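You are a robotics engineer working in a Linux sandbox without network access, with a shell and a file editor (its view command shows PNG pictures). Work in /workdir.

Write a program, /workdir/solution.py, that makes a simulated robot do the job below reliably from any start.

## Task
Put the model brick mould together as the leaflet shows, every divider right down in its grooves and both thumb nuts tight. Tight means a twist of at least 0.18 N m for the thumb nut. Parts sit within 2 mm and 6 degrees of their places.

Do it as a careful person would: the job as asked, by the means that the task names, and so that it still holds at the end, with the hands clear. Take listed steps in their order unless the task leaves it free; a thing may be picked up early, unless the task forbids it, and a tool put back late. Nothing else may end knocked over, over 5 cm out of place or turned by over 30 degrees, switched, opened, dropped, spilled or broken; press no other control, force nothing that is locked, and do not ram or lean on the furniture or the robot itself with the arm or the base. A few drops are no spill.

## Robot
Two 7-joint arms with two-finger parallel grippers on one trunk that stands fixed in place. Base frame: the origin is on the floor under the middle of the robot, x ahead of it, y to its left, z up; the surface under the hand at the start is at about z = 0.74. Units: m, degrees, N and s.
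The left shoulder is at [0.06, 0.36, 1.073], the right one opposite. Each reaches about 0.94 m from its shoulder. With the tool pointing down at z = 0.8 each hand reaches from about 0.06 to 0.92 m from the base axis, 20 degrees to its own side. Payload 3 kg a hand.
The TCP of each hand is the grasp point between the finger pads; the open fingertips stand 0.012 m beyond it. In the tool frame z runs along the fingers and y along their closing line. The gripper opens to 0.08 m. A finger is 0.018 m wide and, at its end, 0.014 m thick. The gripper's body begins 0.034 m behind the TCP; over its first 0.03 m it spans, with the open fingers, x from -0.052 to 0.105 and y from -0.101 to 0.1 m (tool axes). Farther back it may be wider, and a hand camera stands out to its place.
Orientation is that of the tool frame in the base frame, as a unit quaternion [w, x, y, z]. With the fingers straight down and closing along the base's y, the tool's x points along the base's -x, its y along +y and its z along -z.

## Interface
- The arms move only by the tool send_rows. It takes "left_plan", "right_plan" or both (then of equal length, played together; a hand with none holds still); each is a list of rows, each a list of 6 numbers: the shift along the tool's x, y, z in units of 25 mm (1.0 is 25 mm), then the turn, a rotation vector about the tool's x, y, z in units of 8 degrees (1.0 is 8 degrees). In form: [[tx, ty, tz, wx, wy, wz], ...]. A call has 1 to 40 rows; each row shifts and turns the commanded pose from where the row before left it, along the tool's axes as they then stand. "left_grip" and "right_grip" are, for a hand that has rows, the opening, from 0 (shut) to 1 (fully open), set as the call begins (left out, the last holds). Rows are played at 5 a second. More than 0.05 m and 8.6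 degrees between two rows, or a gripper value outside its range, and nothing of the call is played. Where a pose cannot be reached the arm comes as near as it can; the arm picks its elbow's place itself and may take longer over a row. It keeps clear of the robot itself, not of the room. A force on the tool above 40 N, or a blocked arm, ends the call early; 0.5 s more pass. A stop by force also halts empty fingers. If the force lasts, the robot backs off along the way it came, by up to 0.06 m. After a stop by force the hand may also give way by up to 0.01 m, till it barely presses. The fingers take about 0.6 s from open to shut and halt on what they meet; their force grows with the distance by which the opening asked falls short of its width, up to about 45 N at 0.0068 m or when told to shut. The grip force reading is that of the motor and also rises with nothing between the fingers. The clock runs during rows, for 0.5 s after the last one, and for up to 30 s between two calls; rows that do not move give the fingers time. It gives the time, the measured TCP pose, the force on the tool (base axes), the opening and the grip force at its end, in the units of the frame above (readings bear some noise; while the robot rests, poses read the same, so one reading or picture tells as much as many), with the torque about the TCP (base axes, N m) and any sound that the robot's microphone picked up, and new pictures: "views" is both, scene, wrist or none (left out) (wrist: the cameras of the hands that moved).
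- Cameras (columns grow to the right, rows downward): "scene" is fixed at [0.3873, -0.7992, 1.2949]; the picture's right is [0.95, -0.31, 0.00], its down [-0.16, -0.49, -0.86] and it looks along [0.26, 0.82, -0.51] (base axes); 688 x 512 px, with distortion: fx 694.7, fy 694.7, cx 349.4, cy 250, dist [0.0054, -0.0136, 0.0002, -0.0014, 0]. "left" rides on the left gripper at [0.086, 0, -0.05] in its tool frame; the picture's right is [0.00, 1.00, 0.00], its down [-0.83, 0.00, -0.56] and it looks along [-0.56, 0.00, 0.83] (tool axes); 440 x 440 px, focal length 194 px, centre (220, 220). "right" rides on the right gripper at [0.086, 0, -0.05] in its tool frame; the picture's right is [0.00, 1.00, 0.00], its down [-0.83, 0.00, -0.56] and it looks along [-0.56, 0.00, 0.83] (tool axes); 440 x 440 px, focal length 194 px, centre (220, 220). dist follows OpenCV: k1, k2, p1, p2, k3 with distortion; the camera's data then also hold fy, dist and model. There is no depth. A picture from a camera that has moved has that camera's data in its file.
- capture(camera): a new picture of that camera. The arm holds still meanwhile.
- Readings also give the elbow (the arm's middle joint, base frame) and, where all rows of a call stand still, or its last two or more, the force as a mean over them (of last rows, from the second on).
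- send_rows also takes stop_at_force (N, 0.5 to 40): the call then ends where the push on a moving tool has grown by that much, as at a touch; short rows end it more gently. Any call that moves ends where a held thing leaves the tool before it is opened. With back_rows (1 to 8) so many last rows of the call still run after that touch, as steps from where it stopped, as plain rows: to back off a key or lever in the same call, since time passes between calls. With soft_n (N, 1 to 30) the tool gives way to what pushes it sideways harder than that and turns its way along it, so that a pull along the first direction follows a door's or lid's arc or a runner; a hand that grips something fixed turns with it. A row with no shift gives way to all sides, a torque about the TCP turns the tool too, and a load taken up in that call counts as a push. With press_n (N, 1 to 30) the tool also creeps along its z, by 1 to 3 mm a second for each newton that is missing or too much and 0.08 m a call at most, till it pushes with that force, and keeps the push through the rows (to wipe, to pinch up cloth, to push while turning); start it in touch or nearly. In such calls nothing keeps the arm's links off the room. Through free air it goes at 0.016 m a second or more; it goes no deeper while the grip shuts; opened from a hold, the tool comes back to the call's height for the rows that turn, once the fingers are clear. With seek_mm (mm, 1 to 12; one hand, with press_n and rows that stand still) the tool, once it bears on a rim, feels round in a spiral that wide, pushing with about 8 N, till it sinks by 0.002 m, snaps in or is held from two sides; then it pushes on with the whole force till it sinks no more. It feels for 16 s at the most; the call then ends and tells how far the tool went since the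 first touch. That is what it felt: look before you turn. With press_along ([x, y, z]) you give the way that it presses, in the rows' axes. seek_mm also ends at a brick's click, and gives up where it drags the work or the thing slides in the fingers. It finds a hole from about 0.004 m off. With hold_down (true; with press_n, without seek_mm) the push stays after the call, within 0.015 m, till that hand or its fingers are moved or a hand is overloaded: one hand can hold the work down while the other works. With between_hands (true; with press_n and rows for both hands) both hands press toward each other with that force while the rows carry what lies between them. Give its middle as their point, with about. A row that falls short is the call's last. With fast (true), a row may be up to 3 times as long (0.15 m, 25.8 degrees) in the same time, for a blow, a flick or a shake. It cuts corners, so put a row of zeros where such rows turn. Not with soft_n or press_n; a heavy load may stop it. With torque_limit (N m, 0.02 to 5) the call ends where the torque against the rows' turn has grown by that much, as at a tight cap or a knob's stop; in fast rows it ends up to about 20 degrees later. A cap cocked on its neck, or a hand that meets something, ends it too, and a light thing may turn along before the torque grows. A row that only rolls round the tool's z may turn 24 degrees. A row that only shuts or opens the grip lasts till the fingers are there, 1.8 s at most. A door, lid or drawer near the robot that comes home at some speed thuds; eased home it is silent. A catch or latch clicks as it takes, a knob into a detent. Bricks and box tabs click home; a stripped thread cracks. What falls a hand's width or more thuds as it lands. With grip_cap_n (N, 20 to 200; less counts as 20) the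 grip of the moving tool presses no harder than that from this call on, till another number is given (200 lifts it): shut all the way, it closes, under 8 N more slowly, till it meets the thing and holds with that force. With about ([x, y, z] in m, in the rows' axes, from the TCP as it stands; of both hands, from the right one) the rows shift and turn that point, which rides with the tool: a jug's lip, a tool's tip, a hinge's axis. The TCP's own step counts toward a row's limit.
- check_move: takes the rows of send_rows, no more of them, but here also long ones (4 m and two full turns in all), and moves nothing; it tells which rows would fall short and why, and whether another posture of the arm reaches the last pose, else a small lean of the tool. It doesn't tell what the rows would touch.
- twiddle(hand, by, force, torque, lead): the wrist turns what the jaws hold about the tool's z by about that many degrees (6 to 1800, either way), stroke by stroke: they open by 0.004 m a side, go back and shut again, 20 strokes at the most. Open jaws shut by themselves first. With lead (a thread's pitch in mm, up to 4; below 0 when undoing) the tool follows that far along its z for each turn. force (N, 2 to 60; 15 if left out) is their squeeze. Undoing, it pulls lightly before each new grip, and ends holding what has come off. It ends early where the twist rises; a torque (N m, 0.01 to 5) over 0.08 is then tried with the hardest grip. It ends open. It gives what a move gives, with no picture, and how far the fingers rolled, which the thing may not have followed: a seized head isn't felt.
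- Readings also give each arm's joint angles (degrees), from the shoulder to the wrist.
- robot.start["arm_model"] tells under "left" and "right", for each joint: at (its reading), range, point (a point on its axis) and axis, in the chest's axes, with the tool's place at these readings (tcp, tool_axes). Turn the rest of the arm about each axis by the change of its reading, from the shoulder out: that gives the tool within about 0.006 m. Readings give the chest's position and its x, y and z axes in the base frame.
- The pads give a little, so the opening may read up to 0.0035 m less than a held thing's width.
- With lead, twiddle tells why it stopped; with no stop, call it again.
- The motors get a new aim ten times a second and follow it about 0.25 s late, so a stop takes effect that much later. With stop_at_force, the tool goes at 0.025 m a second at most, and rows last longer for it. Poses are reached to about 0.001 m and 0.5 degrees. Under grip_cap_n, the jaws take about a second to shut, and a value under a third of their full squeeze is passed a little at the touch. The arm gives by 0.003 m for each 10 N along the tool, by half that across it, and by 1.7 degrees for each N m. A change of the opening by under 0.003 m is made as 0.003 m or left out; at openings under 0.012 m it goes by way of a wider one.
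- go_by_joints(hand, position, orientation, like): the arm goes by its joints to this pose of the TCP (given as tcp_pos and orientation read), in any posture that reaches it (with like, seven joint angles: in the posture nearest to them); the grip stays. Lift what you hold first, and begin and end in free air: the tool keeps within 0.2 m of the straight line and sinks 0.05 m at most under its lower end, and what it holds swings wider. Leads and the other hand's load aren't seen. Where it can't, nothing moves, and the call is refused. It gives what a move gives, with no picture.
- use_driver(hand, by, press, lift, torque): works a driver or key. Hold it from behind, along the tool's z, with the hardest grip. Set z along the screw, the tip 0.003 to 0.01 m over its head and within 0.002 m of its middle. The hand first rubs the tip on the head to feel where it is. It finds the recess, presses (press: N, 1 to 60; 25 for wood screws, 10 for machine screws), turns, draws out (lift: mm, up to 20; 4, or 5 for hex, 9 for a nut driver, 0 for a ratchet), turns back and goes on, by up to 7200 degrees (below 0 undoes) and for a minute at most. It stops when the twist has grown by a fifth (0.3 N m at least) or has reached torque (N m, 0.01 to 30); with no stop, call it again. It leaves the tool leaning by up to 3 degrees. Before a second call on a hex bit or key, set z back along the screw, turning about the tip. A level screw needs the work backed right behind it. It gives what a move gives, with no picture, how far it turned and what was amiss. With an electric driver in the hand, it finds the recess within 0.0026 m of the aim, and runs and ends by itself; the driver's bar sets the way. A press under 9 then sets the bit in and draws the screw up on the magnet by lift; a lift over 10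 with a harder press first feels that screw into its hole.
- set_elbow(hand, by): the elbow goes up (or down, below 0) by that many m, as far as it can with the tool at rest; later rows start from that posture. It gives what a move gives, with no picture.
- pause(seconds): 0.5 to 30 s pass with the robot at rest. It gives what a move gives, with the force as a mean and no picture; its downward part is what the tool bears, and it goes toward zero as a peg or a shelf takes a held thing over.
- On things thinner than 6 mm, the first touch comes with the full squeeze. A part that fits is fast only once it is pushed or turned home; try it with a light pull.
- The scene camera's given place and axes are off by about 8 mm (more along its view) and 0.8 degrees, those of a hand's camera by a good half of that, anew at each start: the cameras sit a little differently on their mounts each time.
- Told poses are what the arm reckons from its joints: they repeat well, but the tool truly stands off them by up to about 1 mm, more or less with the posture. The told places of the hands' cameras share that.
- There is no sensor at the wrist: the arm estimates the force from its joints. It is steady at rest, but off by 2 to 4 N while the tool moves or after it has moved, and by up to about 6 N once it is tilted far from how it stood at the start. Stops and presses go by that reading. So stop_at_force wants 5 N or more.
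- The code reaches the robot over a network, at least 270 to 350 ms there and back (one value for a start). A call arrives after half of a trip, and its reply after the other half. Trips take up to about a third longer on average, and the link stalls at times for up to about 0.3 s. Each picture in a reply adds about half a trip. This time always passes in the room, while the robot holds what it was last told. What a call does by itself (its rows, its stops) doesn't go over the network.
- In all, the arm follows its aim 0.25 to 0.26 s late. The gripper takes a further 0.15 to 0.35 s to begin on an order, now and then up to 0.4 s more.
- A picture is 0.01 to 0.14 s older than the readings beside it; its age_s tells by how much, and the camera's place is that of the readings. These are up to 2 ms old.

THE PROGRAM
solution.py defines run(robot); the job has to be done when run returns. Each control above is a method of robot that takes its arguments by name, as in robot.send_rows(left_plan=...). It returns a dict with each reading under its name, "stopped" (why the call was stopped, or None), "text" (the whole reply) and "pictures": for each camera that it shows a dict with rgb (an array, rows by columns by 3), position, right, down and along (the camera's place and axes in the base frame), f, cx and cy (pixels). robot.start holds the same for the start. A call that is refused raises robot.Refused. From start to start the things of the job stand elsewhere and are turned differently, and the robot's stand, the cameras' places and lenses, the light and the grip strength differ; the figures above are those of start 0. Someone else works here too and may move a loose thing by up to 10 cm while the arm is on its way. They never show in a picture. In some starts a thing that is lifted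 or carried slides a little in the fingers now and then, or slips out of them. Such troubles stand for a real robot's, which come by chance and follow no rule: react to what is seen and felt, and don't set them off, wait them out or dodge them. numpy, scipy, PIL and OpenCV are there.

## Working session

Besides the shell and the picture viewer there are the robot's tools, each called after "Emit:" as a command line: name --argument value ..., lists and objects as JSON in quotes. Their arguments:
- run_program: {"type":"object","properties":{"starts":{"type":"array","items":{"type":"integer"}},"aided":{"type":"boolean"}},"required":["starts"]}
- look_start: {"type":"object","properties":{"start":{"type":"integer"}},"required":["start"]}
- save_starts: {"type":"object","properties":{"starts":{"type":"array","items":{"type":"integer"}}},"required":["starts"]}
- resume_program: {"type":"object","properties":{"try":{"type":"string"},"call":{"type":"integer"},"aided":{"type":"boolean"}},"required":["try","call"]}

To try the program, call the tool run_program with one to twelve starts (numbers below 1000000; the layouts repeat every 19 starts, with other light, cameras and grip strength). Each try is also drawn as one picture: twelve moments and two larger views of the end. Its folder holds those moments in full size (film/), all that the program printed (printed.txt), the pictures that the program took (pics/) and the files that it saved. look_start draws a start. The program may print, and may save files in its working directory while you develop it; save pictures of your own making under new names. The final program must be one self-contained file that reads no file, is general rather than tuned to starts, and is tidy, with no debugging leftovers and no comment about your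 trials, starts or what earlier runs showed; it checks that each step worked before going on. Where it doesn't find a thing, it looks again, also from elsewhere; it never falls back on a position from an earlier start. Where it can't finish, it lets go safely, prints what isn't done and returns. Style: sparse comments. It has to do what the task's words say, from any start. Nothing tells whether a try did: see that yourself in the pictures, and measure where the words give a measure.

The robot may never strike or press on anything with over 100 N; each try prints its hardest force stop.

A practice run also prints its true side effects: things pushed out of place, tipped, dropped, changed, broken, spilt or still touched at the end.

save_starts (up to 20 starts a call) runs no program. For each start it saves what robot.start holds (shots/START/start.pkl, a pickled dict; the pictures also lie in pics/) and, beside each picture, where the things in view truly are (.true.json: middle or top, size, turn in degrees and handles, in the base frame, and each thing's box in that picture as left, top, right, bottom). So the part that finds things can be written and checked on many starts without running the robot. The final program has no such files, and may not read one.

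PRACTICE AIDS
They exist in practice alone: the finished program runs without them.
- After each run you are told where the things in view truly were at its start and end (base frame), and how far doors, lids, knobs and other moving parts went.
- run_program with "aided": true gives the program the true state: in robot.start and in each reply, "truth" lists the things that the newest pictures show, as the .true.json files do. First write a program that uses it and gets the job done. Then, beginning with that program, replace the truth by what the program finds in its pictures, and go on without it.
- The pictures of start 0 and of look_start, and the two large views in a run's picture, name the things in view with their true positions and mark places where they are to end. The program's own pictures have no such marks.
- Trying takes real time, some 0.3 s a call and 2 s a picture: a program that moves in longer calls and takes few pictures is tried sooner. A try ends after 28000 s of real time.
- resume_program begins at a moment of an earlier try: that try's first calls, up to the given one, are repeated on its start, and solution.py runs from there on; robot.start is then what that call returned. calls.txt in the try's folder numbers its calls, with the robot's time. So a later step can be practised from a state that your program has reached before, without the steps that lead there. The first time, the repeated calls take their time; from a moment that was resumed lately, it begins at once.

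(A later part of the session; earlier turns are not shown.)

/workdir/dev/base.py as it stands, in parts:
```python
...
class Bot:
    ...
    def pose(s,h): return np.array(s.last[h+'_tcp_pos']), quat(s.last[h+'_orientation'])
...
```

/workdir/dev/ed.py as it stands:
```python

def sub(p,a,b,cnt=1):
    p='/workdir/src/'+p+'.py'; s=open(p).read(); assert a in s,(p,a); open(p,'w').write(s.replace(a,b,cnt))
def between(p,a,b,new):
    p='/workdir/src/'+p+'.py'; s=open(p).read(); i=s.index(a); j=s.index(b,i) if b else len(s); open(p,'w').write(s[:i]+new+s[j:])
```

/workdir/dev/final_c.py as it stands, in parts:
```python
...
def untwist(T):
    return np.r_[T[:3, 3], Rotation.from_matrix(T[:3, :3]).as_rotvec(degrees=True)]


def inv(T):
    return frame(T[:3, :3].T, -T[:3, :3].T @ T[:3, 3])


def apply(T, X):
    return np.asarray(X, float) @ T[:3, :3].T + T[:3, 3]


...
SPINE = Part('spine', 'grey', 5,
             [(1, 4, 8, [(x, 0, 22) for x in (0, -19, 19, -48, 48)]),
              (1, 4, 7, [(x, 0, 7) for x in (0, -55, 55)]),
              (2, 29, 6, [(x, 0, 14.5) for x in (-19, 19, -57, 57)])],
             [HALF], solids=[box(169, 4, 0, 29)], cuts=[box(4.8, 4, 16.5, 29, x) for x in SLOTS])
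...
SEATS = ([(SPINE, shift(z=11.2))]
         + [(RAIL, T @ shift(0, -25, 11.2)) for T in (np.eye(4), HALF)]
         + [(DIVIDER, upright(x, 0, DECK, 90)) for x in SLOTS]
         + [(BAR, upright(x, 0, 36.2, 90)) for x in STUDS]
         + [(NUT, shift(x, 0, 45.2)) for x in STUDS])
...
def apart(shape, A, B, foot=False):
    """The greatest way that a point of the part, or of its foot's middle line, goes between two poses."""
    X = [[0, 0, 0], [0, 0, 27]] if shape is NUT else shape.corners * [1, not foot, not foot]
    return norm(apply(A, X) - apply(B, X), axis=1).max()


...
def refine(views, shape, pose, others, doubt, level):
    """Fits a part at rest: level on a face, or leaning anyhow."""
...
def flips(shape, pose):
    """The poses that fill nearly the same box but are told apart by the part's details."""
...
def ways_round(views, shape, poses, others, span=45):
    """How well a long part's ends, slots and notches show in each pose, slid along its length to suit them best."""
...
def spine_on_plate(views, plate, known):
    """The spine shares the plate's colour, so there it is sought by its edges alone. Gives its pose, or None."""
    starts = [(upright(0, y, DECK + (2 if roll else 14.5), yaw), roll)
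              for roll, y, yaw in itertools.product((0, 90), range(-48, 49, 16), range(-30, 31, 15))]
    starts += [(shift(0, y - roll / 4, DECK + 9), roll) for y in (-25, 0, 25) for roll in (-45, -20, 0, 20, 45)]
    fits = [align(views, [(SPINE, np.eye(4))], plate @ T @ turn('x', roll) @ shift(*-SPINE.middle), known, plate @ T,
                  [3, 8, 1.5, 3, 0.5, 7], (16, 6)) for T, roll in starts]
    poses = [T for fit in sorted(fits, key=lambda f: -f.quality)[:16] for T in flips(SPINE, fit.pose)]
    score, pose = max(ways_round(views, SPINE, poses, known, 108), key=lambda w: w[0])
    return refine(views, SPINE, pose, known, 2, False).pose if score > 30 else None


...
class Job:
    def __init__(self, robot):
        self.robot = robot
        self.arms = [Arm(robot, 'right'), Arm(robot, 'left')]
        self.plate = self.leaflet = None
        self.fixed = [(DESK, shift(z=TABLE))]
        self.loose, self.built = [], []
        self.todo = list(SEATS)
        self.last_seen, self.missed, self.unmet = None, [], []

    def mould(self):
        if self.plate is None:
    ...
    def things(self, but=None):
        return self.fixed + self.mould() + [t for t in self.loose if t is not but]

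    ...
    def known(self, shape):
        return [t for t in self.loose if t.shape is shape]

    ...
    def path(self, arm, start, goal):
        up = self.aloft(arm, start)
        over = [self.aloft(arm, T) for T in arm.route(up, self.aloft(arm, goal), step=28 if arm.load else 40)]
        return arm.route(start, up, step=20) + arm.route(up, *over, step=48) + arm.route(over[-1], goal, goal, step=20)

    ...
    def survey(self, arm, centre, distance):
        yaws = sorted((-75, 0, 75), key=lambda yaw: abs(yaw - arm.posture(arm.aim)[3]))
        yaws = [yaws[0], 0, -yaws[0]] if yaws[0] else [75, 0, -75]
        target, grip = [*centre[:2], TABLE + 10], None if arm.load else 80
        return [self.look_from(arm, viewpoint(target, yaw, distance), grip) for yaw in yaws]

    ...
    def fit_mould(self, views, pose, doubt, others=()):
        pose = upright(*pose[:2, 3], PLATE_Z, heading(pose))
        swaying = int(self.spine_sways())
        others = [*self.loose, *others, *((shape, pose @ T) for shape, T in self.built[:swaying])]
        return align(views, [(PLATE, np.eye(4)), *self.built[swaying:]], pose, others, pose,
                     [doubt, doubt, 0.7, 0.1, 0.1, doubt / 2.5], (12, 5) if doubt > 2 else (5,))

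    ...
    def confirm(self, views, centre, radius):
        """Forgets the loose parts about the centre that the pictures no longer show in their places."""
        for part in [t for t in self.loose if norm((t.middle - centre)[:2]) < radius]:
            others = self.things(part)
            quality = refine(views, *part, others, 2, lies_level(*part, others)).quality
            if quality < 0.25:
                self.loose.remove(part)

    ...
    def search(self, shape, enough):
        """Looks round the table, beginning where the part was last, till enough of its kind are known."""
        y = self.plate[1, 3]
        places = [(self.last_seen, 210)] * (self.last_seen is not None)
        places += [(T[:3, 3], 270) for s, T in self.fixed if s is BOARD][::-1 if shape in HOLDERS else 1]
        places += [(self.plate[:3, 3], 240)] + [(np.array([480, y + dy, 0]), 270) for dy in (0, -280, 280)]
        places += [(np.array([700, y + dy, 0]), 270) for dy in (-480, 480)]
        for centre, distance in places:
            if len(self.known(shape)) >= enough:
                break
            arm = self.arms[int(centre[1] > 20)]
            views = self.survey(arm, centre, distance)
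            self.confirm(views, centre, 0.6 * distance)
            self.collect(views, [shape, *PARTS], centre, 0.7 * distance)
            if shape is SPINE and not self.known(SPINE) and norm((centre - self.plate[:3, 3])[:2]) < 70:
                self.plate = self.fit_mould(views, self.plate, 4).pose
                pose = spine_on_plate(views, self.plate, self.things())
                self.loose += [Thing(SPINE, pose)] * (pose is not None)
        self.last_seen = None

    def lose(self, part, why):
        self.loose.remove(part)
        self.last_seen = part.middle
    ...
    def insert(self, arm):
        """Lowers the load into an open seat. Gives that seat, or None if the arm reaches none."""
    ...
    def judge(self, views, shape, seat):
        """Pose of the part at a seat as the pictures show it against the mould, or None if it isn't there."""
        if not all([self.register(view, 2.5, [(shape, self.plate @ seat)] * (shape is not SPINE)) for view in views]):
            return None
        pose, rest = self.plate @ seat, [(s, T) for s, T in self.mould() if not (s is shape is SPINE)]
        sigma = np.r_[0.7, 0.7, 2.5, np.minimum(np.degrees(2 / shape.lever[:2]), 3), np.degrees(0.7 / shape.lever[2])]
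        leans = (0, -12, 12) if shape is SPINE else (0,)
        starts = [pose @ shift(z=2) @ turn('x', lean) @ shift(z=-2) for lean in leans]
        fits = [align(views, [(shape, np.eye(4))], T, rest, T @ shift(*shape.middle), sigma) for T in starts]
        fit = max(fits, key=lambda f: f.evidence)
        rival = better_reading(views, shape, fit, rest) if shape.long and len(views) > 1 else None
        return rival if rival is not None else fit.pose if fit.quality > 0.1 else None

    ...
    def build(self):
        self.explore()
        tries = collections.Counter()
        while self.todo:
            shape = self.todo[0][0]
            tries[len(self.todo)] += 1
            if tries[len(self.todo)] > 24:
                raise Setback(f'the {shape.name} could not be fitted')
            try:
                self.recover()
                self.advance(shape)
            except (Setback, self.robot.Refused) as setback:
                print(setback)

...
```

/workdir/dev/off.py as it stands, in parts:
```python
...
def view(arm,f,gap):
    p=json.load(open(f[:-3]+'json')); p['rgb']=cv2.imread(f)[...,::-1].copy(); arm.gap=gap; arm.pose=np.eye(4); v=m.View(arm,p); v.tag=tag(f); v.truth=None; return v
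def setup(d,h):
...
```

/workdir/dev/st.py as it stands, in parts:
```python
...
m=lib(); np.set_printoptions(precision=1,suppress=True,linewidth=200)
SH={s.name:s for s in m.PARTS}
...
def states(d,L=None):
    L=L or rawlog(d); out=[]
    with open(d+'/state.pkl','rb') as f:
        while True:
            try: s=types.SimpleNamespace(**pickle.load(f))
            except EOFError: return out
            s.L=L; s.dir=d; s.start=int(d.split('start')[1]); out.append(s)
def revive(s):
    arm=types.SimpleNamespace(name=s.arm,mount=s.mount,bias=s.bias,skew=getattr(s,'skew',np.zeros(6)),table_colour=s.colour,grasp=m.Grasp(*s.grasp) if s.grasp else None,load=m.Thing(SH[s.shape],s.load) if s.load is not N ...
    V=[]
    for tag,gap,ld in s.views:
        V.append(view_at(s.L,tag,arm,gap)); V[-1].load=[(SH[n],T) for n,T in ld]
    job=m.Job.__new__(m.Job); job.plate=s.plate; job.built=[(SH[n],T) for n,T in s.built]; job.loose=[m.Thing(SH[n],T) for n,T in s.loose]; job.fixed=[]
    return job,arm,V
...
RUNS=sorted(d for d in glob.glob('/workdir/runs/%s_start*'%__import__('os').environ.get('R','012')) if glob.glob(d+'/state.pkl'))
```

```bash
cd /workdir && cat > dev/off3.py <<'E'
import sys; sys.path.insert(0,'/workdir/dev')
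from off import *
m.note=lambda *a:print(*a); m.offset=lambda shape,A,B: np.r_[m.apply(m.inv(A)@B,shape.middle)-shape.middle,m.untwist(m.inv(A)@B)[3:]]; m.versus=lambda *a:[]
job,arm,F=setup('036_start1020','left'); seat=m.SEATS[0][1]
for tg in ((91,94,96),(115,117,119),(181,183,185)):
    V=[view(arm,F[t],80) for t in tg]; fit=job.fit_mould(V,job.plate,4); job.plate=fit.pose; print(tg,'plate',fit.pose[:3,3],'q %.2f'%fit.quality)
    p=m.spine_on_plate(V,job.plate,job.things()); print('  found',p is not None)
    f=m.refine(V,m.SPINE,job.plate@seat,job.things(),2,False); print('  refine at seat q %.2f'%f.quality, m.apart(m.SPINE,job.plate@seat,f.pose), [round(w[0]) for w in m.ways_round(V,m.SPINE,m.flips(m.SPINE,f.pose),job.things(),108)])
E
time python3 dev/off3.py
```

```text
(91, 94, 96) plate [726.8 126.6 741.8] q 0.30
on plate 26.217659507900233 [726.9 126.3 766.8] 0.4004039699312946
  found False
  refine at seat q 0.34 4.964975095239183 [27, -1]
(115, 117, 119) plate [726.8 126.7 741.6] q 0.30
on plate 26.558015903032704 [723.6 126.9 765.9] 15.955032103072584
  found False
  refine at seat q 0.33 4.924259925757374 [26, 3]
(181, 183, 185) plate [726.9 127.6 741.8] q 0.31
on plate 23.962306844315396 [723.3 127.2 767.4] 17.10812273437588
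  found False
  refine at seat q 0.32 3.2089207312277677 [24, -12]
real	2m13.859s
user	2m51.840s
sys	0m0.211s
```

```bash
cd /workdir && grep -n "def outline" -A48 src/c_view.py; grep -n "def merits" -A25 src/c_view.py; sed -n 295,356p src/g_job.py
```

```text
107:    def outline(self, shape, pose, others=()):
108-        """Visible edge points: place, pixel, outward normal, whether on the outline, and weight."""
109-        eye = self.camera[:3, 3]
110-        points, along, out, rim = shape.edges(apply(inv(pose), eye))
111-        ok = self.sees(apply(pose, points + 0.25 * out), (shape.boxes, pose), others)
112-        points, along, out, rim = points[ok], along[ok], out[ok], rim[ok]
113-        uv = self.project(apply(pose, points))
114-        t = self.project(apply(pose, points + 0.1 * along)) - uv
115-        length = norm(t, axis=1) * 10 * shape.pitch
116-        n = np.c_[-t[:, 1], t[:, 0]] / (norm(t, axis=1, keepdims=True) + 1e-9)
117-        n *= np.where(((self.project(apply(pose, points + 0.1 * out)) - uv) * n).sum(1) < 0, -1, 1)[:, None]
118-        ok = length > 0.4
119-        return apply(pose, points[ok]), uv[ok], n[ok], rim[ok], np.minimum(length[ok], 3.0) / 3.0
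120-
121-    def profiles(self, image, uv, n, offsets):
122-        t = np.c_[-n[:, 1], n[:, 0]]
123-        total = 0
124-        for s in (-1.0, 0.0, 1.0):
125-            at = ((uv + s * t)[:, None] + offsets[None, :, None] * n[:, None]).astype(np.float32)
126-            total = total + cv2.remap(image, at, None, cv2.INTER_CUBIC, borderMode=cv2.BORDER_REPLICATE)
127-        return total.reshape(len(uv), len(offsets), -1) / 3
128-
129-    def slopes(self, uv, n, reach):
130-        """Contrast along each normal in half-pixel steps, and where it peaks."""
131-        offsets = np.arange(-reach - 1, reach + 1.01, 0.5)
132-        p = self.profiles(self.smooth, uv, n, offsets)
133-        slope = norm(p[:, 2:] - p[:, :-2], axis=2)
134-        mid = slope[:, 1:-1]
135-        return offsets[2:-2], slope, mid * ((mid >= slope[:, :-2]) & (mid > slope[:, 2:]))
136-
137-    def snap_to_edges(self, uv, n, reach):
138-        """Offset along n to the most likely edge, and that edge's contrast."""
139-        offsets, slope, peaks = self.slopes(uv, n, reach)
140-        k = (np.minimum(peaks, 20 + peaks / 4) * np.exp(-(offsets / reach) ** 2)).argmax(1)
141-        rows = np.arange(len(uv))
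142-        a, b, c = (slope[rows, k + i] for i in range(3))
143-        return offsets[k] + np.clip(0.25 * (a - c) / np.minimum(a - 2 * b + c, -1e-6), -0.25, 0.25), peaks[rows, k]
144-
145-    def merits(self, uv, n, rim, tint, reach):
146-        """How well each offset along n suits as an edge, and on the outline as the border of the tint."""
147-        offsets, _, peaks = self.slopes(uv, n, reach)
148-        bell = np.exp(-(offsets[:, None] - offsets) ** 2 / 1.3).astype(np.float32)
149-        edge = (ramp(peaks, 4, 18)[:, :, None] * bell).max(1)
150-        t = self.profiles(self.tints[tint], uv, n, np.arange(-reach - 3, reach + 3.01, 0.5))[..., 0]
151-        border = (t[:, :-12] + t[:, 3:-9] - t[:, 9:-3] - t[:, 12:]) / 2
152-        return edge - 0.4 + rim[:, None] * (border - 0.25)
153-
154-    def pull(self, X, n):
155-        """Pixels along n for each mm that X moves."""
145:    def merits(self, uv, n, rim, tint, reach):
146-        """How well each offset along n suits as an edge, and on the outline as the border of the tint."""
147-        offsets, _, peaks = self.slopes(uv, n, reach)
148-        bell = np.exp(-(offsets[:, None] - offsets) ** 2 / 1.3).astype(np.float32)
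149-        edge = (ramp(peaks, 4, 18)[:, :, None] * bell).max(1)
150-        t = self.profiles(self.tints[tint], uv, n, np.arange(-reach - 3, reach + 3.01, 0.5))[..., 0]
151-        border = (t[:, :-12] + t[:, 3:-9] - t[:, 9:-3] - t[:, 12:]) / 2
152-        return edge - 0.4 + rim[:, None] * (border - 0.25)
153-
154-    def pull(self, X, n):
155-        """Pixels along n for each mm that X moves."""
156-        q = apply(inv(self.camera), X)
157-        g = np.c_[n, -(n * q[:, :2]).sum(1) / q[:, 2]] * self.f / q[:, 2:]
158-        return g @ self.camera[:3, :3].T
159-
160-
161-def jacobian(g, X, pose):
162-    """Change of the pixel offsets when the points X ride on a small twist of `pose`."""
163-    g = g @ pose[:3, :3]
164-    return np.c_[g, np.cross(apply(inv(pose), X), g) * np.pi / 180]
165-
166-
167-def trust(offset, contrast, reach):
168-    return ramp(contrast, 4, 16) / (1 + (offset / (0.3 * reach)) ** 2) ** 2 * (2 / reach) ** 2
169-
170-
                fit, arm.grasp = swung, arm.grasp._replace(hold=inv(swung.pose) @ view.hand)
        arm.load.pose = inv(view.hand) @ fit.pose
        view.load = [tuple(arm.load)]

    def measure_both(self, arm, views):
        """Fits the load and the mould in the same picture, so that the camera's errors cancel."""
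        dump(self, 'both', arm, views)  # dbg
        self.measure_load(arm, views[-1])
        fit = self.fit_mould(views, self.plate, 2.5)
        note('  plate', untwist(inv(self.plate) @ fit.pose), 'q %.2f' % fit.quality, *versus(views[-1], fit.pose, arm.load.shape, views[-1].hand @ arm.load.pose))  # dbg
        if fit.quality > 0.12:
            self.plate = fit.pose
        return fit.quality > 0.12

    def put_down(self, arm):
        """Sets the load on the free table in front, where both hands reach it."""
        shape = arm.load.shape
        self.travel(arm, self.aloft(arm, arm.aim))
        self.measure_load(arm, arm.look())
        held, options = arm.load.pose, []
        for rest, yaw, dx, dy in itertools.product(shape.rests, range(0, 360, 30), (0, -40, 40), range(-180, 181, 60)):
            pose = shift(*BENCH + [dx, dy, 0]) @ turn('z', yaw) @ rest @ shift(*-shape.middle)
            pose = shift(z=TABLE - apply(pose, shape.corners)[:, 2].min()) @ pose
            hand = pose @ inv(held)
            if slant(hand @ DOWN) < 50:
                cost = strain(arm, hand) + slant(hand @ DOWN) + 0.1 * (abs(dx) + abs(dy)) + 15 * abs(pose[0, 0])
                options.append((cost, pose))
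        around = self.things()[1:]
        pose = next((pose for _, pose in sorted(options, key=lambda o: o[0]) if clearance(
            [(shape, pose), *hand_at(pose @ inv(held), 80)], around, 20) >= 20), None)
        if pose is None:
            raise Setback('there is no room to put a part down')
        hand = pose @ inv(held)
        self.travel(arm, shift(z=14) @ hand)
        arm.feel(shift(z=-6) @ hand)
        note('down', shape.name, pose[:3, 3], slant(pose), arm.posture(hand), 'left %.1f' % (arm.pose - hand)[2, 3])  # dbg
        arm.let_go(min(80, arm.grasp.width + 16))
        self.loose.append(Thing(shape, pose))
        arm.move(arm.aim @ shift(z=-30), step=10)

    def best_take(self, giver, shape, grasp, tried=()):
        return best_take(self.other(giver), shape, grasp, self.plate, self.seats(shape), self.mould(), tried)

    def plan_meeting(self, giver):
        """The other hand's grasp and the part's pose for a hand-over that both arms can follow."""
        taker, given, tried = self.other(giver), inv(giver.load.pose), []
        for _ in range(4):
            taken = self.best_take(giver, giver.load.shape, giver.grasp, tried)[1]
            if taken is None:
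                break
            tried.append(taken.hold)
            poses = [pose for pose in meetings(giver, taker, given, taken.hold, BENCH + [30, 0, 130])
                     if all(norm(untwist(inv(T) @ pose @ taken.hold)[3:]) > 25 for T in self.unmet)]
            for pose in poses[:12]:
                hands = ((giver, given, (0, -130)), (taker, taken.hold, (-150, 0)))
                pose = shift(z=max((self.aloft(arm, pose @ T) - pose @ T)[2, 3] for arm, T, _ in hands)) @ pose
                if all(arm.can_follow(arm.route(arm.aim, *(pose @ T @ shift(z=z) for z in way), step=400))
                       for arm, T, way in hands):
                    self.unmet.append(pose @ taken.hold)
                    return taken, pose
        self.unmet = []
        raise Setback('the hands cannot meet')
```

```bash
cd /workdir && grep -H "on plate" runs/*/printed.txt | cut -c1-170 | tail -50
```

```text
(no output)
```

```bash
cd /workdir && ls runs | tail -42 | tr '\n' ' '; grep -n "0\.1[0-9]*\b" src/g_job.py | grep -i quality; cat dev/mk.sh; sed -n 1,60p dev/dbg.py
```

```text
029_start73 030_start1000 030_start1001 030_start1002 030_start1003 030_start1004 030_start1005 030_start1006 030_start1007 030_start1008 030_start1009 031_start1000 031_start1007 031_start1009 032_start1007 033_start1007 034_start1010 034_start1011 034_start1012 034_start1013 034_start1014 034_start1015 034_start1016 034_start1017 034_start1018 034_start1019 035_start81 035_start82 035_start83 035_start84 035_start85 035_start86 036_start1020 036_start1021 036_start1022 036_start1023 036_start1024 036_start1025 036_start1026 036_start1027 036_start1028 036_start1029 109:        return fit.quality > 0.12
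119:            if score > 0.5 and fit.quality > 0.1:
148:            if min(f.quality for f in fits) > 0.1:
233:        if first.quality < 0.12:
240:        if second.quality < 0.15 or apart(shape, first.pose, second.pose) > 4:
294:            if swung.quality > max(fit.quality + 0.15, 0.3):
305:        if fit.quality > 0.12:
307:        return fit.quality > 0.12
380:            if fit.quality < 0.15:
505:        return rival if rival is not None else fit.pose if fit.quality > 0.1 else None
514:            if fit.quality > 0.12:
#!/bin/bash
# mk.sh extra-files: builds solution.py from src plus dev extras
cd /workdir; cat src/*.py "$@" > solution.py; python3 -m py_compile solution.py

np.set_printoptions(precision=1, suppress=True, linewidth=250)
def note(*a):
    with open('dbg.txt','a') as f: print(*['%.2f'%x if isinstance(x,float) else x for x in a],file=f)
def offset(shape,A,B): return np.r_[apply(inv(A)@B,shape.middle)-shape.middle,untwist(inv(A)@B)[3:]]
def hook(job):
    advance = job.advance
    job.advance = lambda shape: (snapshot(job), advance(shape))
    return job

def dump(job, kind, arm, views, shape=None, seat=None):
    import pickle
    d = dict(kind=kind, arm=arm.name, mount=arm.mount, bias=arm.bias, skew=arm.skew, colour=arm.table_colour, plate=job.plate,
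             views=[(v.tag, v.gap, [(s.name, T) for s, T in v.load]) for v in views], built=[(s.name, T) for s, T in job.built],
             loose=[(t.shape.name, t.pose) for t in job.loose], shape=(shape or arm.load.shape).name, seat=seat,
             load=arm.load and arm.load.pose, grasp=arm.grasp and tuple(arm.grasp))
    with open('state.pkl', 'ab') as f: pickle.dump(d, f)
def true_place(view, name, near):
    c = [np.array(t['centre']) * 1000 for t in view.truth or [] if t['name'].endswith(name) or name == 'plate' and t['name'] == 'mould plate']
    return min(c, key=lambda p: norm(p - near)) if c else None
def versus(view, plate, shape, pose):
    p, mid = true_place(view, 'plate', 0), apply(pose, shape.middle)
    q = true_place(view, shape.name, mid)
    if p is None or q is None: return []
    p[2] = 742
    return ['| plate err', (plate[:3, 3] - p) @ plate[:3, :3], 'rel err', ((mid - plate[:3, 3]) - (q - p)) @ plate[:3, :3], 'true', (q - p) @ plate[:3, :3]]
def names():
    return {**{s.name: s for s in PARTS}, 'plate': PLATE, 'board': BOARD, 'desk': DESK, 'leaflet': LEAFLET, 'hd': HOLDERS[DIVIDER], 'hs': HOLDERS[SPINE]}
def snapshot(job):
    import pickle
    n = {id(s): k for k, s in names().items()}; pack = lambda L: [(n[id(s)], T) for s, T in L]
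    d = dict(call=job.robot.count, plate=job.plate, leaflet=job.leaflet, fixed=pack(job.fixed), loose=pack(job.loose), built=pack(job.built), todo=pack(job.todo), last_seen=job.last_seen,
             arms=[dict(mount=a.mount, skew=a.skew, bias=a.bias, table_colour=a.table_colour, aim=a.aim) for a in job.arms])
    with open('snap.pkl', 'ab') as f: pickle.dump(d, f)
def restore(job, d):
    n = names(); un = lambda L: [(n[s], T) for s, T in L]
    job.plate, job.leaflet, job.last_seen = d['plate'], d['leaflet'], d['last_seen']
    job.fixed, job.built, job.todo, job.loose = un(d['fixed']), un(d['built']), un(d['todo']), [Thing(*x) for x in un(d['loose'])]
    for a, s in zip(job.arms, d['arms']): a.__dict__.update(s); a.read(a.reply)
```

```bash
cd /workdir && grep -H "on plate" runs/*/dbg.txt | cut -c1-170 | tail -50; echo; grep -h "^judge" runs/02[5-9]*/dbg.txt runs/035*/dbg.txt | grep spine | cut -c1-150 | tail -40
```

```text
runs/015_start53/dbg.txt:on plate 67.48 [675.3 128.7 769.5] 0.90
runs/015_start55/dbg.txt:on plate 11.32 [699.4  -7.7 772.5] 0.07
runs/015_start55/dbg.txt:on plate 14.95 [699.7  -7.2 772.2] 0.38
runs/015_start55/dbg.txt:on plate 13.69 [699.6  -8.1 772.3] 0.21
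runs/015_start55/dbg.txt:on plate 19.63 [699.9  -7.6 772.5] 0.14
runs/015_start55/dbg.txt:on plate 14.69 [700.   -8.2 772.3] 0.14
runs/015_start55/dbg.txt:on plate 1.38 [699.5 -71.6 762.3] 177.88
runs/015_start55/dbg.txt:on plate 18.79 [699.8  -7.9 772.2] 0.30
runs/017_start53/dbg.txt:on plate 75.30 [674.9 128.  770.9] 0.06
runs/017_start55/dbg.txt:on plate 49.88 [715.4  29.1 772.2] 0.11
runs/019_start58/dbg.txt:on plate 80.37 [745.7  10.4 760. ] 88.78

judge spine 73 [ 0.3  0.   0.3 -0.1 -0.1 -0.1] apart 0.5 q [0.43, 0.07, 0.05] | plate err [-0.3 -0.8 -0.1] rel err [0.2 0.  1. ] true [ 0. -0. 25.]
judge spine 77 [-0.2  0.1 -0.3 -0.4  0.3 -0.1] apart 0.8 q [0.49, 0.06, 0.04] | plate err [-0.3 -0.8 -0.1] rel err [-0.2  0.1  0.4] true [ 0. -0. 25.]
judge spine 90 [ 0.5  0.3  1.  -0.4  0.4 -0. ] apart 1.7 q [0.45, 0.02, 0.04] | plate err [-0.3 -0.8 -0.1] rel err [0.4 0.3 1.7] true [ 0. -0. 25.]
judge spine 119 [  0.8   2.9   0.1 -13.6  -0.    0.1] apart 6.6 q [0.04, 0.27, -0.15] | plate err [-1.   0.5 -0.3] rel err [ 0.7 -0.3 -0.2] true [ 0.1
judge spine 132 [ 0.4 -0.3 -0.4 -0.5  0.4 -0. ] apart 1.1 q [0.51, 0.03, 0.03] | plate err [-1.   0.5 -0.3] rel err [ 0.4 -0.3  0.3] true [-0.  0. 25.
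judge spine 145 [ 0.6 -0.1 -0.5  0.1  0.1  0. ] apart 0.9 q [0.46, 0.05, 0.1] | plate err [-1.   0.5 -0.3] rel err [ 0.6 -0.1  0.2] true [-0.  0. 25.]
judge spine 174 [ 0.5 -3.   0.5 13.5  0.1  0. ] apart 6.6 q [0.13, -0.01, 0.4] | plate err [-0.9 -0.   0.1] rel err [0.6 0.1 0.2] true [-0.1 -3.1 26. 
judge spine 187 [ 0.1  0.2 -0.3 -0.5  0.1  0. ] apart 0.7 q [0.47, 0.16, 0.06] | plate err [-0.9 -0.   0.1] rel err [0.1 0.2 0.4] true [-0.  0. 25.]
judge spine 73 [ 0.2  0.   0.2  0.1 -0.   0.2] apart 0.4 q [0.42, 0.07, 0.14] | plate err [ 0.3 -1.   0.1] rel err [ 0.2 -0.   0.9] true [-0.  0. 25.]
judge spine 77 [-0.4 -0.1 -0.4 -0.2  0.1  0. ] apart 0.7 q [0.52, 0.14, 0.01] | plate err [ 0.3 -1.   0.1] rel err [-0.4 -0.1  0.3] true [-0.  0. 25.]
judge spine 103 [  0.8   2.9   1.  -13.3   0.    0. ] apart 6.4 q [0.09, 0.28, -0.05] | plate err [ 1.1  0.4 -0.3] rel err [ 0.1 -0.   0.7] true [ 0.7
judge spine 110 [ 0.5 -0.2 -0.3  0.5  0.   0. ] apart 0.7 q [0.45, 0.0, 0.0] | plate err [ 1.1  0.4 -0.3] rel err [ 0.6 -0.2  0.4] true [-0. -0. 25.]
judge spine 123 [ 0.3 -0.2  4.1 -0.1 -0.2 -0. ] apart 4.4 q [0.41, 0.02, 0.13] | plate err [ 1.1  0.4 -0.3] rel err [ 0.3 -0.2  4.8] true [-0. -0. 25.
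judge spine 152 [ 0.4 -0.4  1.9  0.4 -0.4 -0.1] apart 2.6 q [0.46, 0.0, 0.11] | plate err [ 0.9 -0.1 -0.4] rel err [ 0.4 -0.4  2.6] true [-0. -0. 25.]
judge spine 166 [ 0.5 -0.6 -1.   0.   0.3  0.1] apart 1.7 q [0.47, -0.01, 0.12] | plate err [ 0.9 -0.1 -0.4] rel err [ 0.5 -0.5 -0.3] true [-0. -0. 25
judge spine 189 [-0.2 -0.6 -0.1 -0.   0.7  0.1] apart 1.3 q [0.45, -0.01, -0.01] | plate err [ 0.9 -0.1 -0.4] rel err [-0.2 -0.6  0.6] true [-0. -0. 2
judge spine 55 [-0.6  0.1  0.2 -0.3 -0.1 -0.1] apart 0.8 q [0.33, 0.02, 0.14] | plate err [0.7 0.3 0.1] rel err [-0.6  0.1  0.9] true [ 0. -0. 25.]
judge spine 59 [-0.   0.1  1.3 -0.7  0.3 -0. ] apart 1.8 q [0.35, 0.1, -0.04] | plate err [0.7 0.3 0.1] rel err [-0.   0.1  2. ] true [ 0. -0. 25.]
judge spine 72 [ 0.1  0.4 -0.7 -0.2 -0.1 -0. ] apart 0.9 q [0.51, 0.06, 0.03] | plate err [0.7 0.3 0.1] rel err [0.1 0.4 0. ] true [ 0. -0. 25.]
judge spine 101 [ 0.1  0.1 -0.5 -0.6 -0.2  0.1] apart 0.8 q [0.45, 0.11, 0.02] | plate err [1.6 0.3 0.1] rel err [0.2 0.1 0.2] true [-0. -0. 25.]
judge spine 113 [ 0.   0.3 -0.5 -0.7  0.2  0. ] apart 0.9 q [0.45, 0.12, 0.01] | plate err [1.6 0.3 0.1] rel err [0.1 0.3 0.2] true [-0. -0. 25.]
judge spine 136 [ 0.   0.3 -0.3 -0.4 -0.1 -0. ] apart 0.7 q [0.52, 0.15, 0.04] | plate err [1.6 0.3 0.1] rel err [0.  0.3 0.4] true [-0. -0. 25.]
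judge spine 200 [ 0.1 -2.9  0.6 14.5  0.  -0.1] apart 6.7 q [0.07, -0.05, 0.32] | plate err [ 0.5 -0.2  0. ] rel err [-0.3  0.1  0.3] true [ 0.3 -3.  
judge spine 206 [ 0.3  0.2 -0.9 -0.6  0.  -0. ] apart 1.1 q [0.47, 0.03, 0.02] | plate err [ 0.5 -0.2  0. ] rel err [ 0.3  0.2 -0.2] true [-0. -0. 25.
judge spine 220 [ 0.2  0.1  1.   0.6  0.1 -0.1] apart 1.2 q [0.35, 0.11, -0.03] | plate err [ 0.5 -0.2  0. ] rel err [0.3 0.2 1.7] true [-0. -0. 25.]
judge spine 244 [-0.7  0.2  2.3  0.4  0.8  0. ] apart 3.5 q [0.45, 0.09, -0.02] | plate err [ 0.5 -0.2  0. ] rel err [-0.7  0.3  3. ] true [-0. -0. 25
judge spine 289 [ 0.1  0.1 -0.4 -0.4 -0.   0. ] apart 0.5 q [0.52, 0.19, 0.03] | plate err [ 0.5 -0.2  0. ] rel err [0.1 0.2 0.3] true [-0. -0. 25.]
judge spine 70 [ 0.2  0.1  0.2 -0.5  0.  -0.1] apart 0.5 q [0.35, 0.02, -0.01] | plate err [ 0.  -0.6  0.2] rel err [0.2 0.1 0.9] true [-0. -0. 25.]
judge spine 74 [-0.6  0.4 -0.  -0.4 -0.3 -0.1] apart 1.0 q [0.45, 0.1, 0.02] | plate err [ 0.  -0.6  0.2] rel err [-0.6  0.5  0.7] true [-0. -0. 25.]
judge spine 100 [  0.8   2.8   0.  -13.6  -0.2   0.1] apart 6.5 q [0.17, 0.32, -0.05] | plate err [-0.3 -0.2  0.5] rel err [ 0.3 -0.3 -0.3] true [ 0.5
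judge spine 109 [ 0.8 -0.1 -0.9  0.9 -0.2  0. ] apart 1.5 q [0.49, 0.07, 0.08] | plate err [-0.3 -0.2  0.5] rel err [ 0.6  0.8 -0.2] true [ 0.2 -1.  2
judge spine 121 [ 0.7 -0.4 -0.9 -0.4 -0.2  0. ] apart 1.5 q [0.51, 0.1, 0.02] | plate err [-0.3 -0.2  0.5] rel err [ 0.5  0.5 -0.2] true [ 0.2 -1.  25
judge spine 150 [ 0.1 -3.   0.5 13.6 -0.1 -0. ] apart 6.5 q [0.09, -0.07, 0.41] | plate err [-0.6 -0.1  0.5] rel err [-0.4  0.1  0.2] true [ 0.5 -3.  
judge spine 156 [-0.1  0.1 -0.6 -0.8 -0.1  0.1] apart 0.8 q [0.49, 0.03, 0.0] | plate err [-0.6 -0.1  0.5] rel err [-0.1  0.2  0.1] true [-0.  -0.1 25
judge spine 58 [ 0.2 -0.2 -0.2 -0.5 -0.  -0.2] apart 0.8 q [0.31, 0.1, -0.04] | plate err [-0.4  0.5 -0. ] rel err [ 0.2 -0.2  0.5] true [-0. -0. 25.]
judge spine 62 [-0.2  0.1  0.9  0.3  0.1 -0.2] apart 1.2 q [0.39, 0.05, -0.03] | plate err [-0.4  0.5 -0. ] rel err [-0.2  0.1  1.6] true [-0. -0. 25.
judge spine 86 [  0.3   3.    0.6 -13.3  -0.1  -0. ] apart 6.5 q [0.12, 0.39, -0.04] | plate err [-0.4  0.5  0.1] rel err [-0.1 -0.1  0.3] true [ 0.4 
judge spine 92 [ 0.3 -0.4 -0.7 -0.2 -0.5 -0. ] apart 1.5 q [0.5, 0.05, 0.03] | plate err [-0.4  0.5  0.1] rel err [ 0.3 -0.4 -0. ] true [-0. -0. 25.]
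judge spine 102 [ 0.3 -0.3 -0.6 -0.1 -0.5 -0.1] apart 1.4 q [0.48, 0.04, 0.1] | plate err [-0.4  0.5  0.1] rel err [ 0.3 -0.3  0.1] true [-0. -0. 25.]
judge spine 131 [ 0.4 -0.1 -0.5 -0.5 -0.4  0.1] apart 1.3 q [0.39, 0.09, 0.02] | plate err [ 0.1  0.  -0. ] rel err [ 0.4 -0.1  0.2] true [ 0. -0. 25.
```

```bash
cd /workdir && cp -r src src_v7 && cat > /tmp/e.py <<'E'
import sys; sys.path.insert(0,'/workdir/dev')
from ed import *
sub('g_job',"[(shape, self.plate @ seat)] * (shape is not SPINE)) for view in views]","[(shape, self.plate @ seat)]) for view in views]")
sub('d_find',"if score > 30 else None","if score > 20 else None")
sub('g_job',"        self.last_seen, self.missed, self.unmet = None, [], []\n","        self.last_seen, self.missed, self.unmet = None, [], []\n        self.vain_searches = 0\n")
sub('g_job',"            views = self.survey(arm, centre, distance)\n            self.confirm(","            distance *= (1, 0.8, 1.15)[self.vain_searches % 3]\n            views = self.survey(arm, centre, distance)\n            self.confirm(")
sub('g_job',"        self.last_seen = None\n\n    def lose","        self.last_seen = None\n        self.vain_searches = 0 if self.known(shape) else self.vain_searches + 1\n\n    def lose")
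sub('g_job',"if tries[len(self.todo)] > 24:","if tries[len(self.todo)] > 24 or self.vain_searches > 5:")
E
python3 /tmp/e.py && diff -r src_v7 src
cat > dev/off4.py <<'E'
import sys; sys.path.insert(0,'/workdir/dev')
from off import *
m.note=lambda *a:print(*a,flush=True) if a[0]=='on plate' else None
for d in sys.argv[1:]:
    job,arm,F=setup(d,'left'); T=sorted(F)[1:5]; V=[view(arm,F[t],g) for t,g in zip(T,(80,40,80,80))]; V=[V[0],V[1],V[3]]
    print(d,'empty plate:',end=' '); m.spine_on_plate(V,job.plate,job.things())
E
export OMP_NUM_THREADS=1 OPENBLAS_NUM_THREADS=1
(timeout 200 python3 dev/off4.py 036_start1021 036_start1023 036_start1025 > /tmp/n1.txt 2>&1 &
timeout 200 python3 dev/off4.py 036_start1020 036_start1026 036_start1028 > /tmp/n2.txt 2>&1 ; wait); cat /tmp/n1.txt /tmp/n2.txt
```

```text
diff -r src_v7/d_find.py src/d_find.py
217c217
<     return refine(views, SPINE, pose, known, 2, False).pose if score > 30 else None
---
>     return refine(views, SPINE, pose, known, 2, False).pose if score > 20 else None
diff -r src_v7/g_job.py src/g_job.py
22a23
>         self.vain_searches = 0
205a207
>             distance *= (1, 0.8, 1.15)[self.vain_searches % 3]
213a216
>         self.vain_searches = 0 if self.known(shape) else self.vain_searches + 1
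495c498
<         if not all([self.register(view, 2.5, [(shape, self.plate @ seat)] * (shape is not SPINE)) for view in views]):
---
>         if not all([self.register(view, 2.5, [(shape, self.plate @ seat)]) for view in views]):
596c599
<             if tries[len(self.todo)] > 24:
---
>             if tries[len(self.todo)] > 24 or self.vain_searches > 5:
036_start1021 empty plate: on plate 28.550486800859815 [640.2  51.5 767.9] 136.39757149341136
036_start1023 empty plate: on plate 11.108948375266067 [667.4 105.1 765.2] 139.43101937410322
036_start1025 empty plate: on plate 19.048031198132875 [668.9 134.5 773.4] 177.9031930992843
036_start1020 empty plate: on plate -0.8138620196388269 [751.6 140.2 765.6] 133.60808871057563
036_start1026 empty plate: on plate 24.321172324060306 [717.   15.9 766.1] 42.516347338514194
036_start1028 empty plate: on plate 12.709618630704826 [657.6  -4.1 766.1] 138.4779626128961
```

```bash
cd /workdir && cp src_v7/d_find.py src/d_find.py && cat > dev/off5.py <<'E'
import sys; sys.path.insert(0,'/workdir/dev')
from st import *
m.note=lambda *a:None; m.offset=lambda *a:0; m.versus=lambda *a:[]
for d in RUNS:
    for s in states(d):
        if s.kind=='judge' and s.shape=='spine' and not s.built:
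            job,arm,V=revive(s); sp=SH['spine']
            q=[(round(float(job.fit_mould([v],job.plate,2.5).quality),2),round(float(job.fit_mould([v],job.plate,2.5,[(sp,job.plate@s.seat)]).quality),2)) for v in V]
            p=job.judge(V,sp,s.seat); print(s.start,q,None if p is None else round(m.apart(sp,job.plate@s.seat,p,foot=True),2),flush=True)
E
export OMP_NUM_THREADS=1 OPENBLAS_NUM_THREADS=1
(R=035 timeout 100 python3 dev/off5.py > /tmp/n1.txt 2>&1 &
timeout 100 python3 dev/off.py > /tmp/n2.txt 2>&1 ; wait); cat /tmp/n1.txt; cut -c1-150 /tmp/n2.txt; dev/mk.sh dev/rec.py dev/dbg.py
```

```text
81 [(0.45, 0.45), (0.21, 0.33)] 0.41
82 [(0.44, 0.5), (0.3, 0.44)] 0.32
83 [(0.43, 0.48), (0.34, 0.52)] 0.4
84 [(0.38, 0.5), (0.31, 0.4)] 0.46
85 [(0.4, 0.49), (0.24, 0.37)] 0.33
86 [(0.44, 0.45), (0.23, 0.32)] 0.67
[726.9 126.9 742.2] -93.41623371722167
((73, 14), (76, 80)) plate q 0.21 reg [np.float64(0.32), np.float64(0.09)]
judge spine 73 [ 0.3 -0.2 -0.   0.6 -0.   0. ] apart 0.5 q [0.27, 0.02, 0.01]
  ways 30 0 [-14]
 -> True
((82, 80), (84, 80)) plate q 0.25 reg [np.float64(0.08), np.float64(0.34)]
judge spine 82 [ 0.  -0.4  0.3 -0.5  0.4  0.1] apart 1.1 q [0.25, -0.04, 0.1]
  ways 36 0 [-14]
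 -> True
((73, 14),) plate q 0.33 reg [np.float64(0.32)]
judge spine 73 [-0.3  0.1  1.4  1.4  0.5  0. ] apart 2.3 q [0.35, 0.03, -0.08]
 -> True
((76, 80),) plate q 0.17 reg [np.float64(0.09)]
judge spine 76 [ 0.3 -0.8  0.6  1.1  0.1  0.1] apart 1.5 q [0.28, 0.09, 0.15]
 -> True
((82, 80),) plate q 0.18 reg [np.float64(0.08)]
judge spine 82 [ 0.5 -0.5  0.9  2.   0.4  0.1] apart 2.1 q [0.24, -0.02, 0.09]
 -> True
((84, 80),) plate q 0.40 reg [np.float64(0.34)]
judge spine 84 [ 1.  -0.3  0.  -0.8 -0.   0.1] apart 1.2 q [0.33, -0.06, 0.17]
 -> True
on plate 41.33814739101762 [726.6 126.3 767.9] 1.4592713807942845
```

Emit:
run_program --starts '[1020]'

```text
start 1020: the program ran to its end; ended at 1362 s after 440 calls; force stops 1, the hardest at 40 N; side effects: none; picture: runs/037_start1020/film.png
truly, at the start (base frame, m): mould plate middle [0.726, 0.126, 0.768], turned -93.0 degrees; slotted spine middle [0.837, 0.394, 0.764], turned -97.0 degrees; mould divider middle [0.64, 0.478, 0.769], turned -97.0 degrees; mould divider middle [0.626, 0.359, 0.769], turned -97.0 degrees; mould divider middle [0.705, 0.47, 0.769], turned -97.0 degrees; mould divider middle [0.691, 0.351, 0.769], turned -97.0 degrees; mould divider middle [0.762, 0.403, 0.769], turned -97.0 degrees; side rail middle [0.8, -0.18, 0.762], turned -88.0 degrees; clamp bar middle [0.682, -0.094, 0.752], turned -88.0 degrees; side rail middle [0.865, -0.178, 0.762], turned -88.0 degrees; clamp bar middle [0.684, -0.154, 0.752], turned -88.0 degrees; thumb nut middle [0.651, -0.22, 0.761], turned -88.0 degrees; thumb nut middle [0.713, -0.268, 0.761], turned -88.0 degrees; clamp parts board middle [0.76, -0.181, 0.744], turned -88.0 degrees; divider parts board middle [0.743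, 0.405, 0.75], turned -97.0 degrees
truly, at the end (base frame, m): mould plate middle [0.727, 0.126, 0.768], turned -94.0 degrees; slotted spine middle [0.727, 0.125, 0.767], turned -94.0 degrees; mould divider middle [0.732, 0.201, 0.777], turned 177.0 degrees; mould divider middle [0.724, 0.088, 0.777], turned 176.0 degrees; mould divider middle [0.729, 0.163, 0.777], turned 177.0 degrees; mould divider middle [0.722, 0.05, 0.777], turned 176.0 degrees; mould divider middle [0.727, 0.126, 0.777], turned 177.0 degrees; side rail middle [0.702, 0.127, 0.767], turned -94.0 degrees; clamp bar middle [0.72, 0.029, 0.782], turned -94.0 degrees; side rail middle [0.752, 0.124, 0.767], turned 86.0 degrees; clamp bar middle [0.733, 0.222, 0.782], turned -93.0 degrees; thumb nut middle [0.733, 0.222, 0.8], turned -91.0 degrees; thumb nut middle [0.721, 0.029, 0.8], turned -91.0 degrees; divider parts board middle [0.743, 0.405, 0.75], turned -97.0 degrees; clamp parts board middle [0.76, -0.181, 0.744], turned -88.0 degrees
the nut has been moved
The mould is together and both nuts are tight.
```

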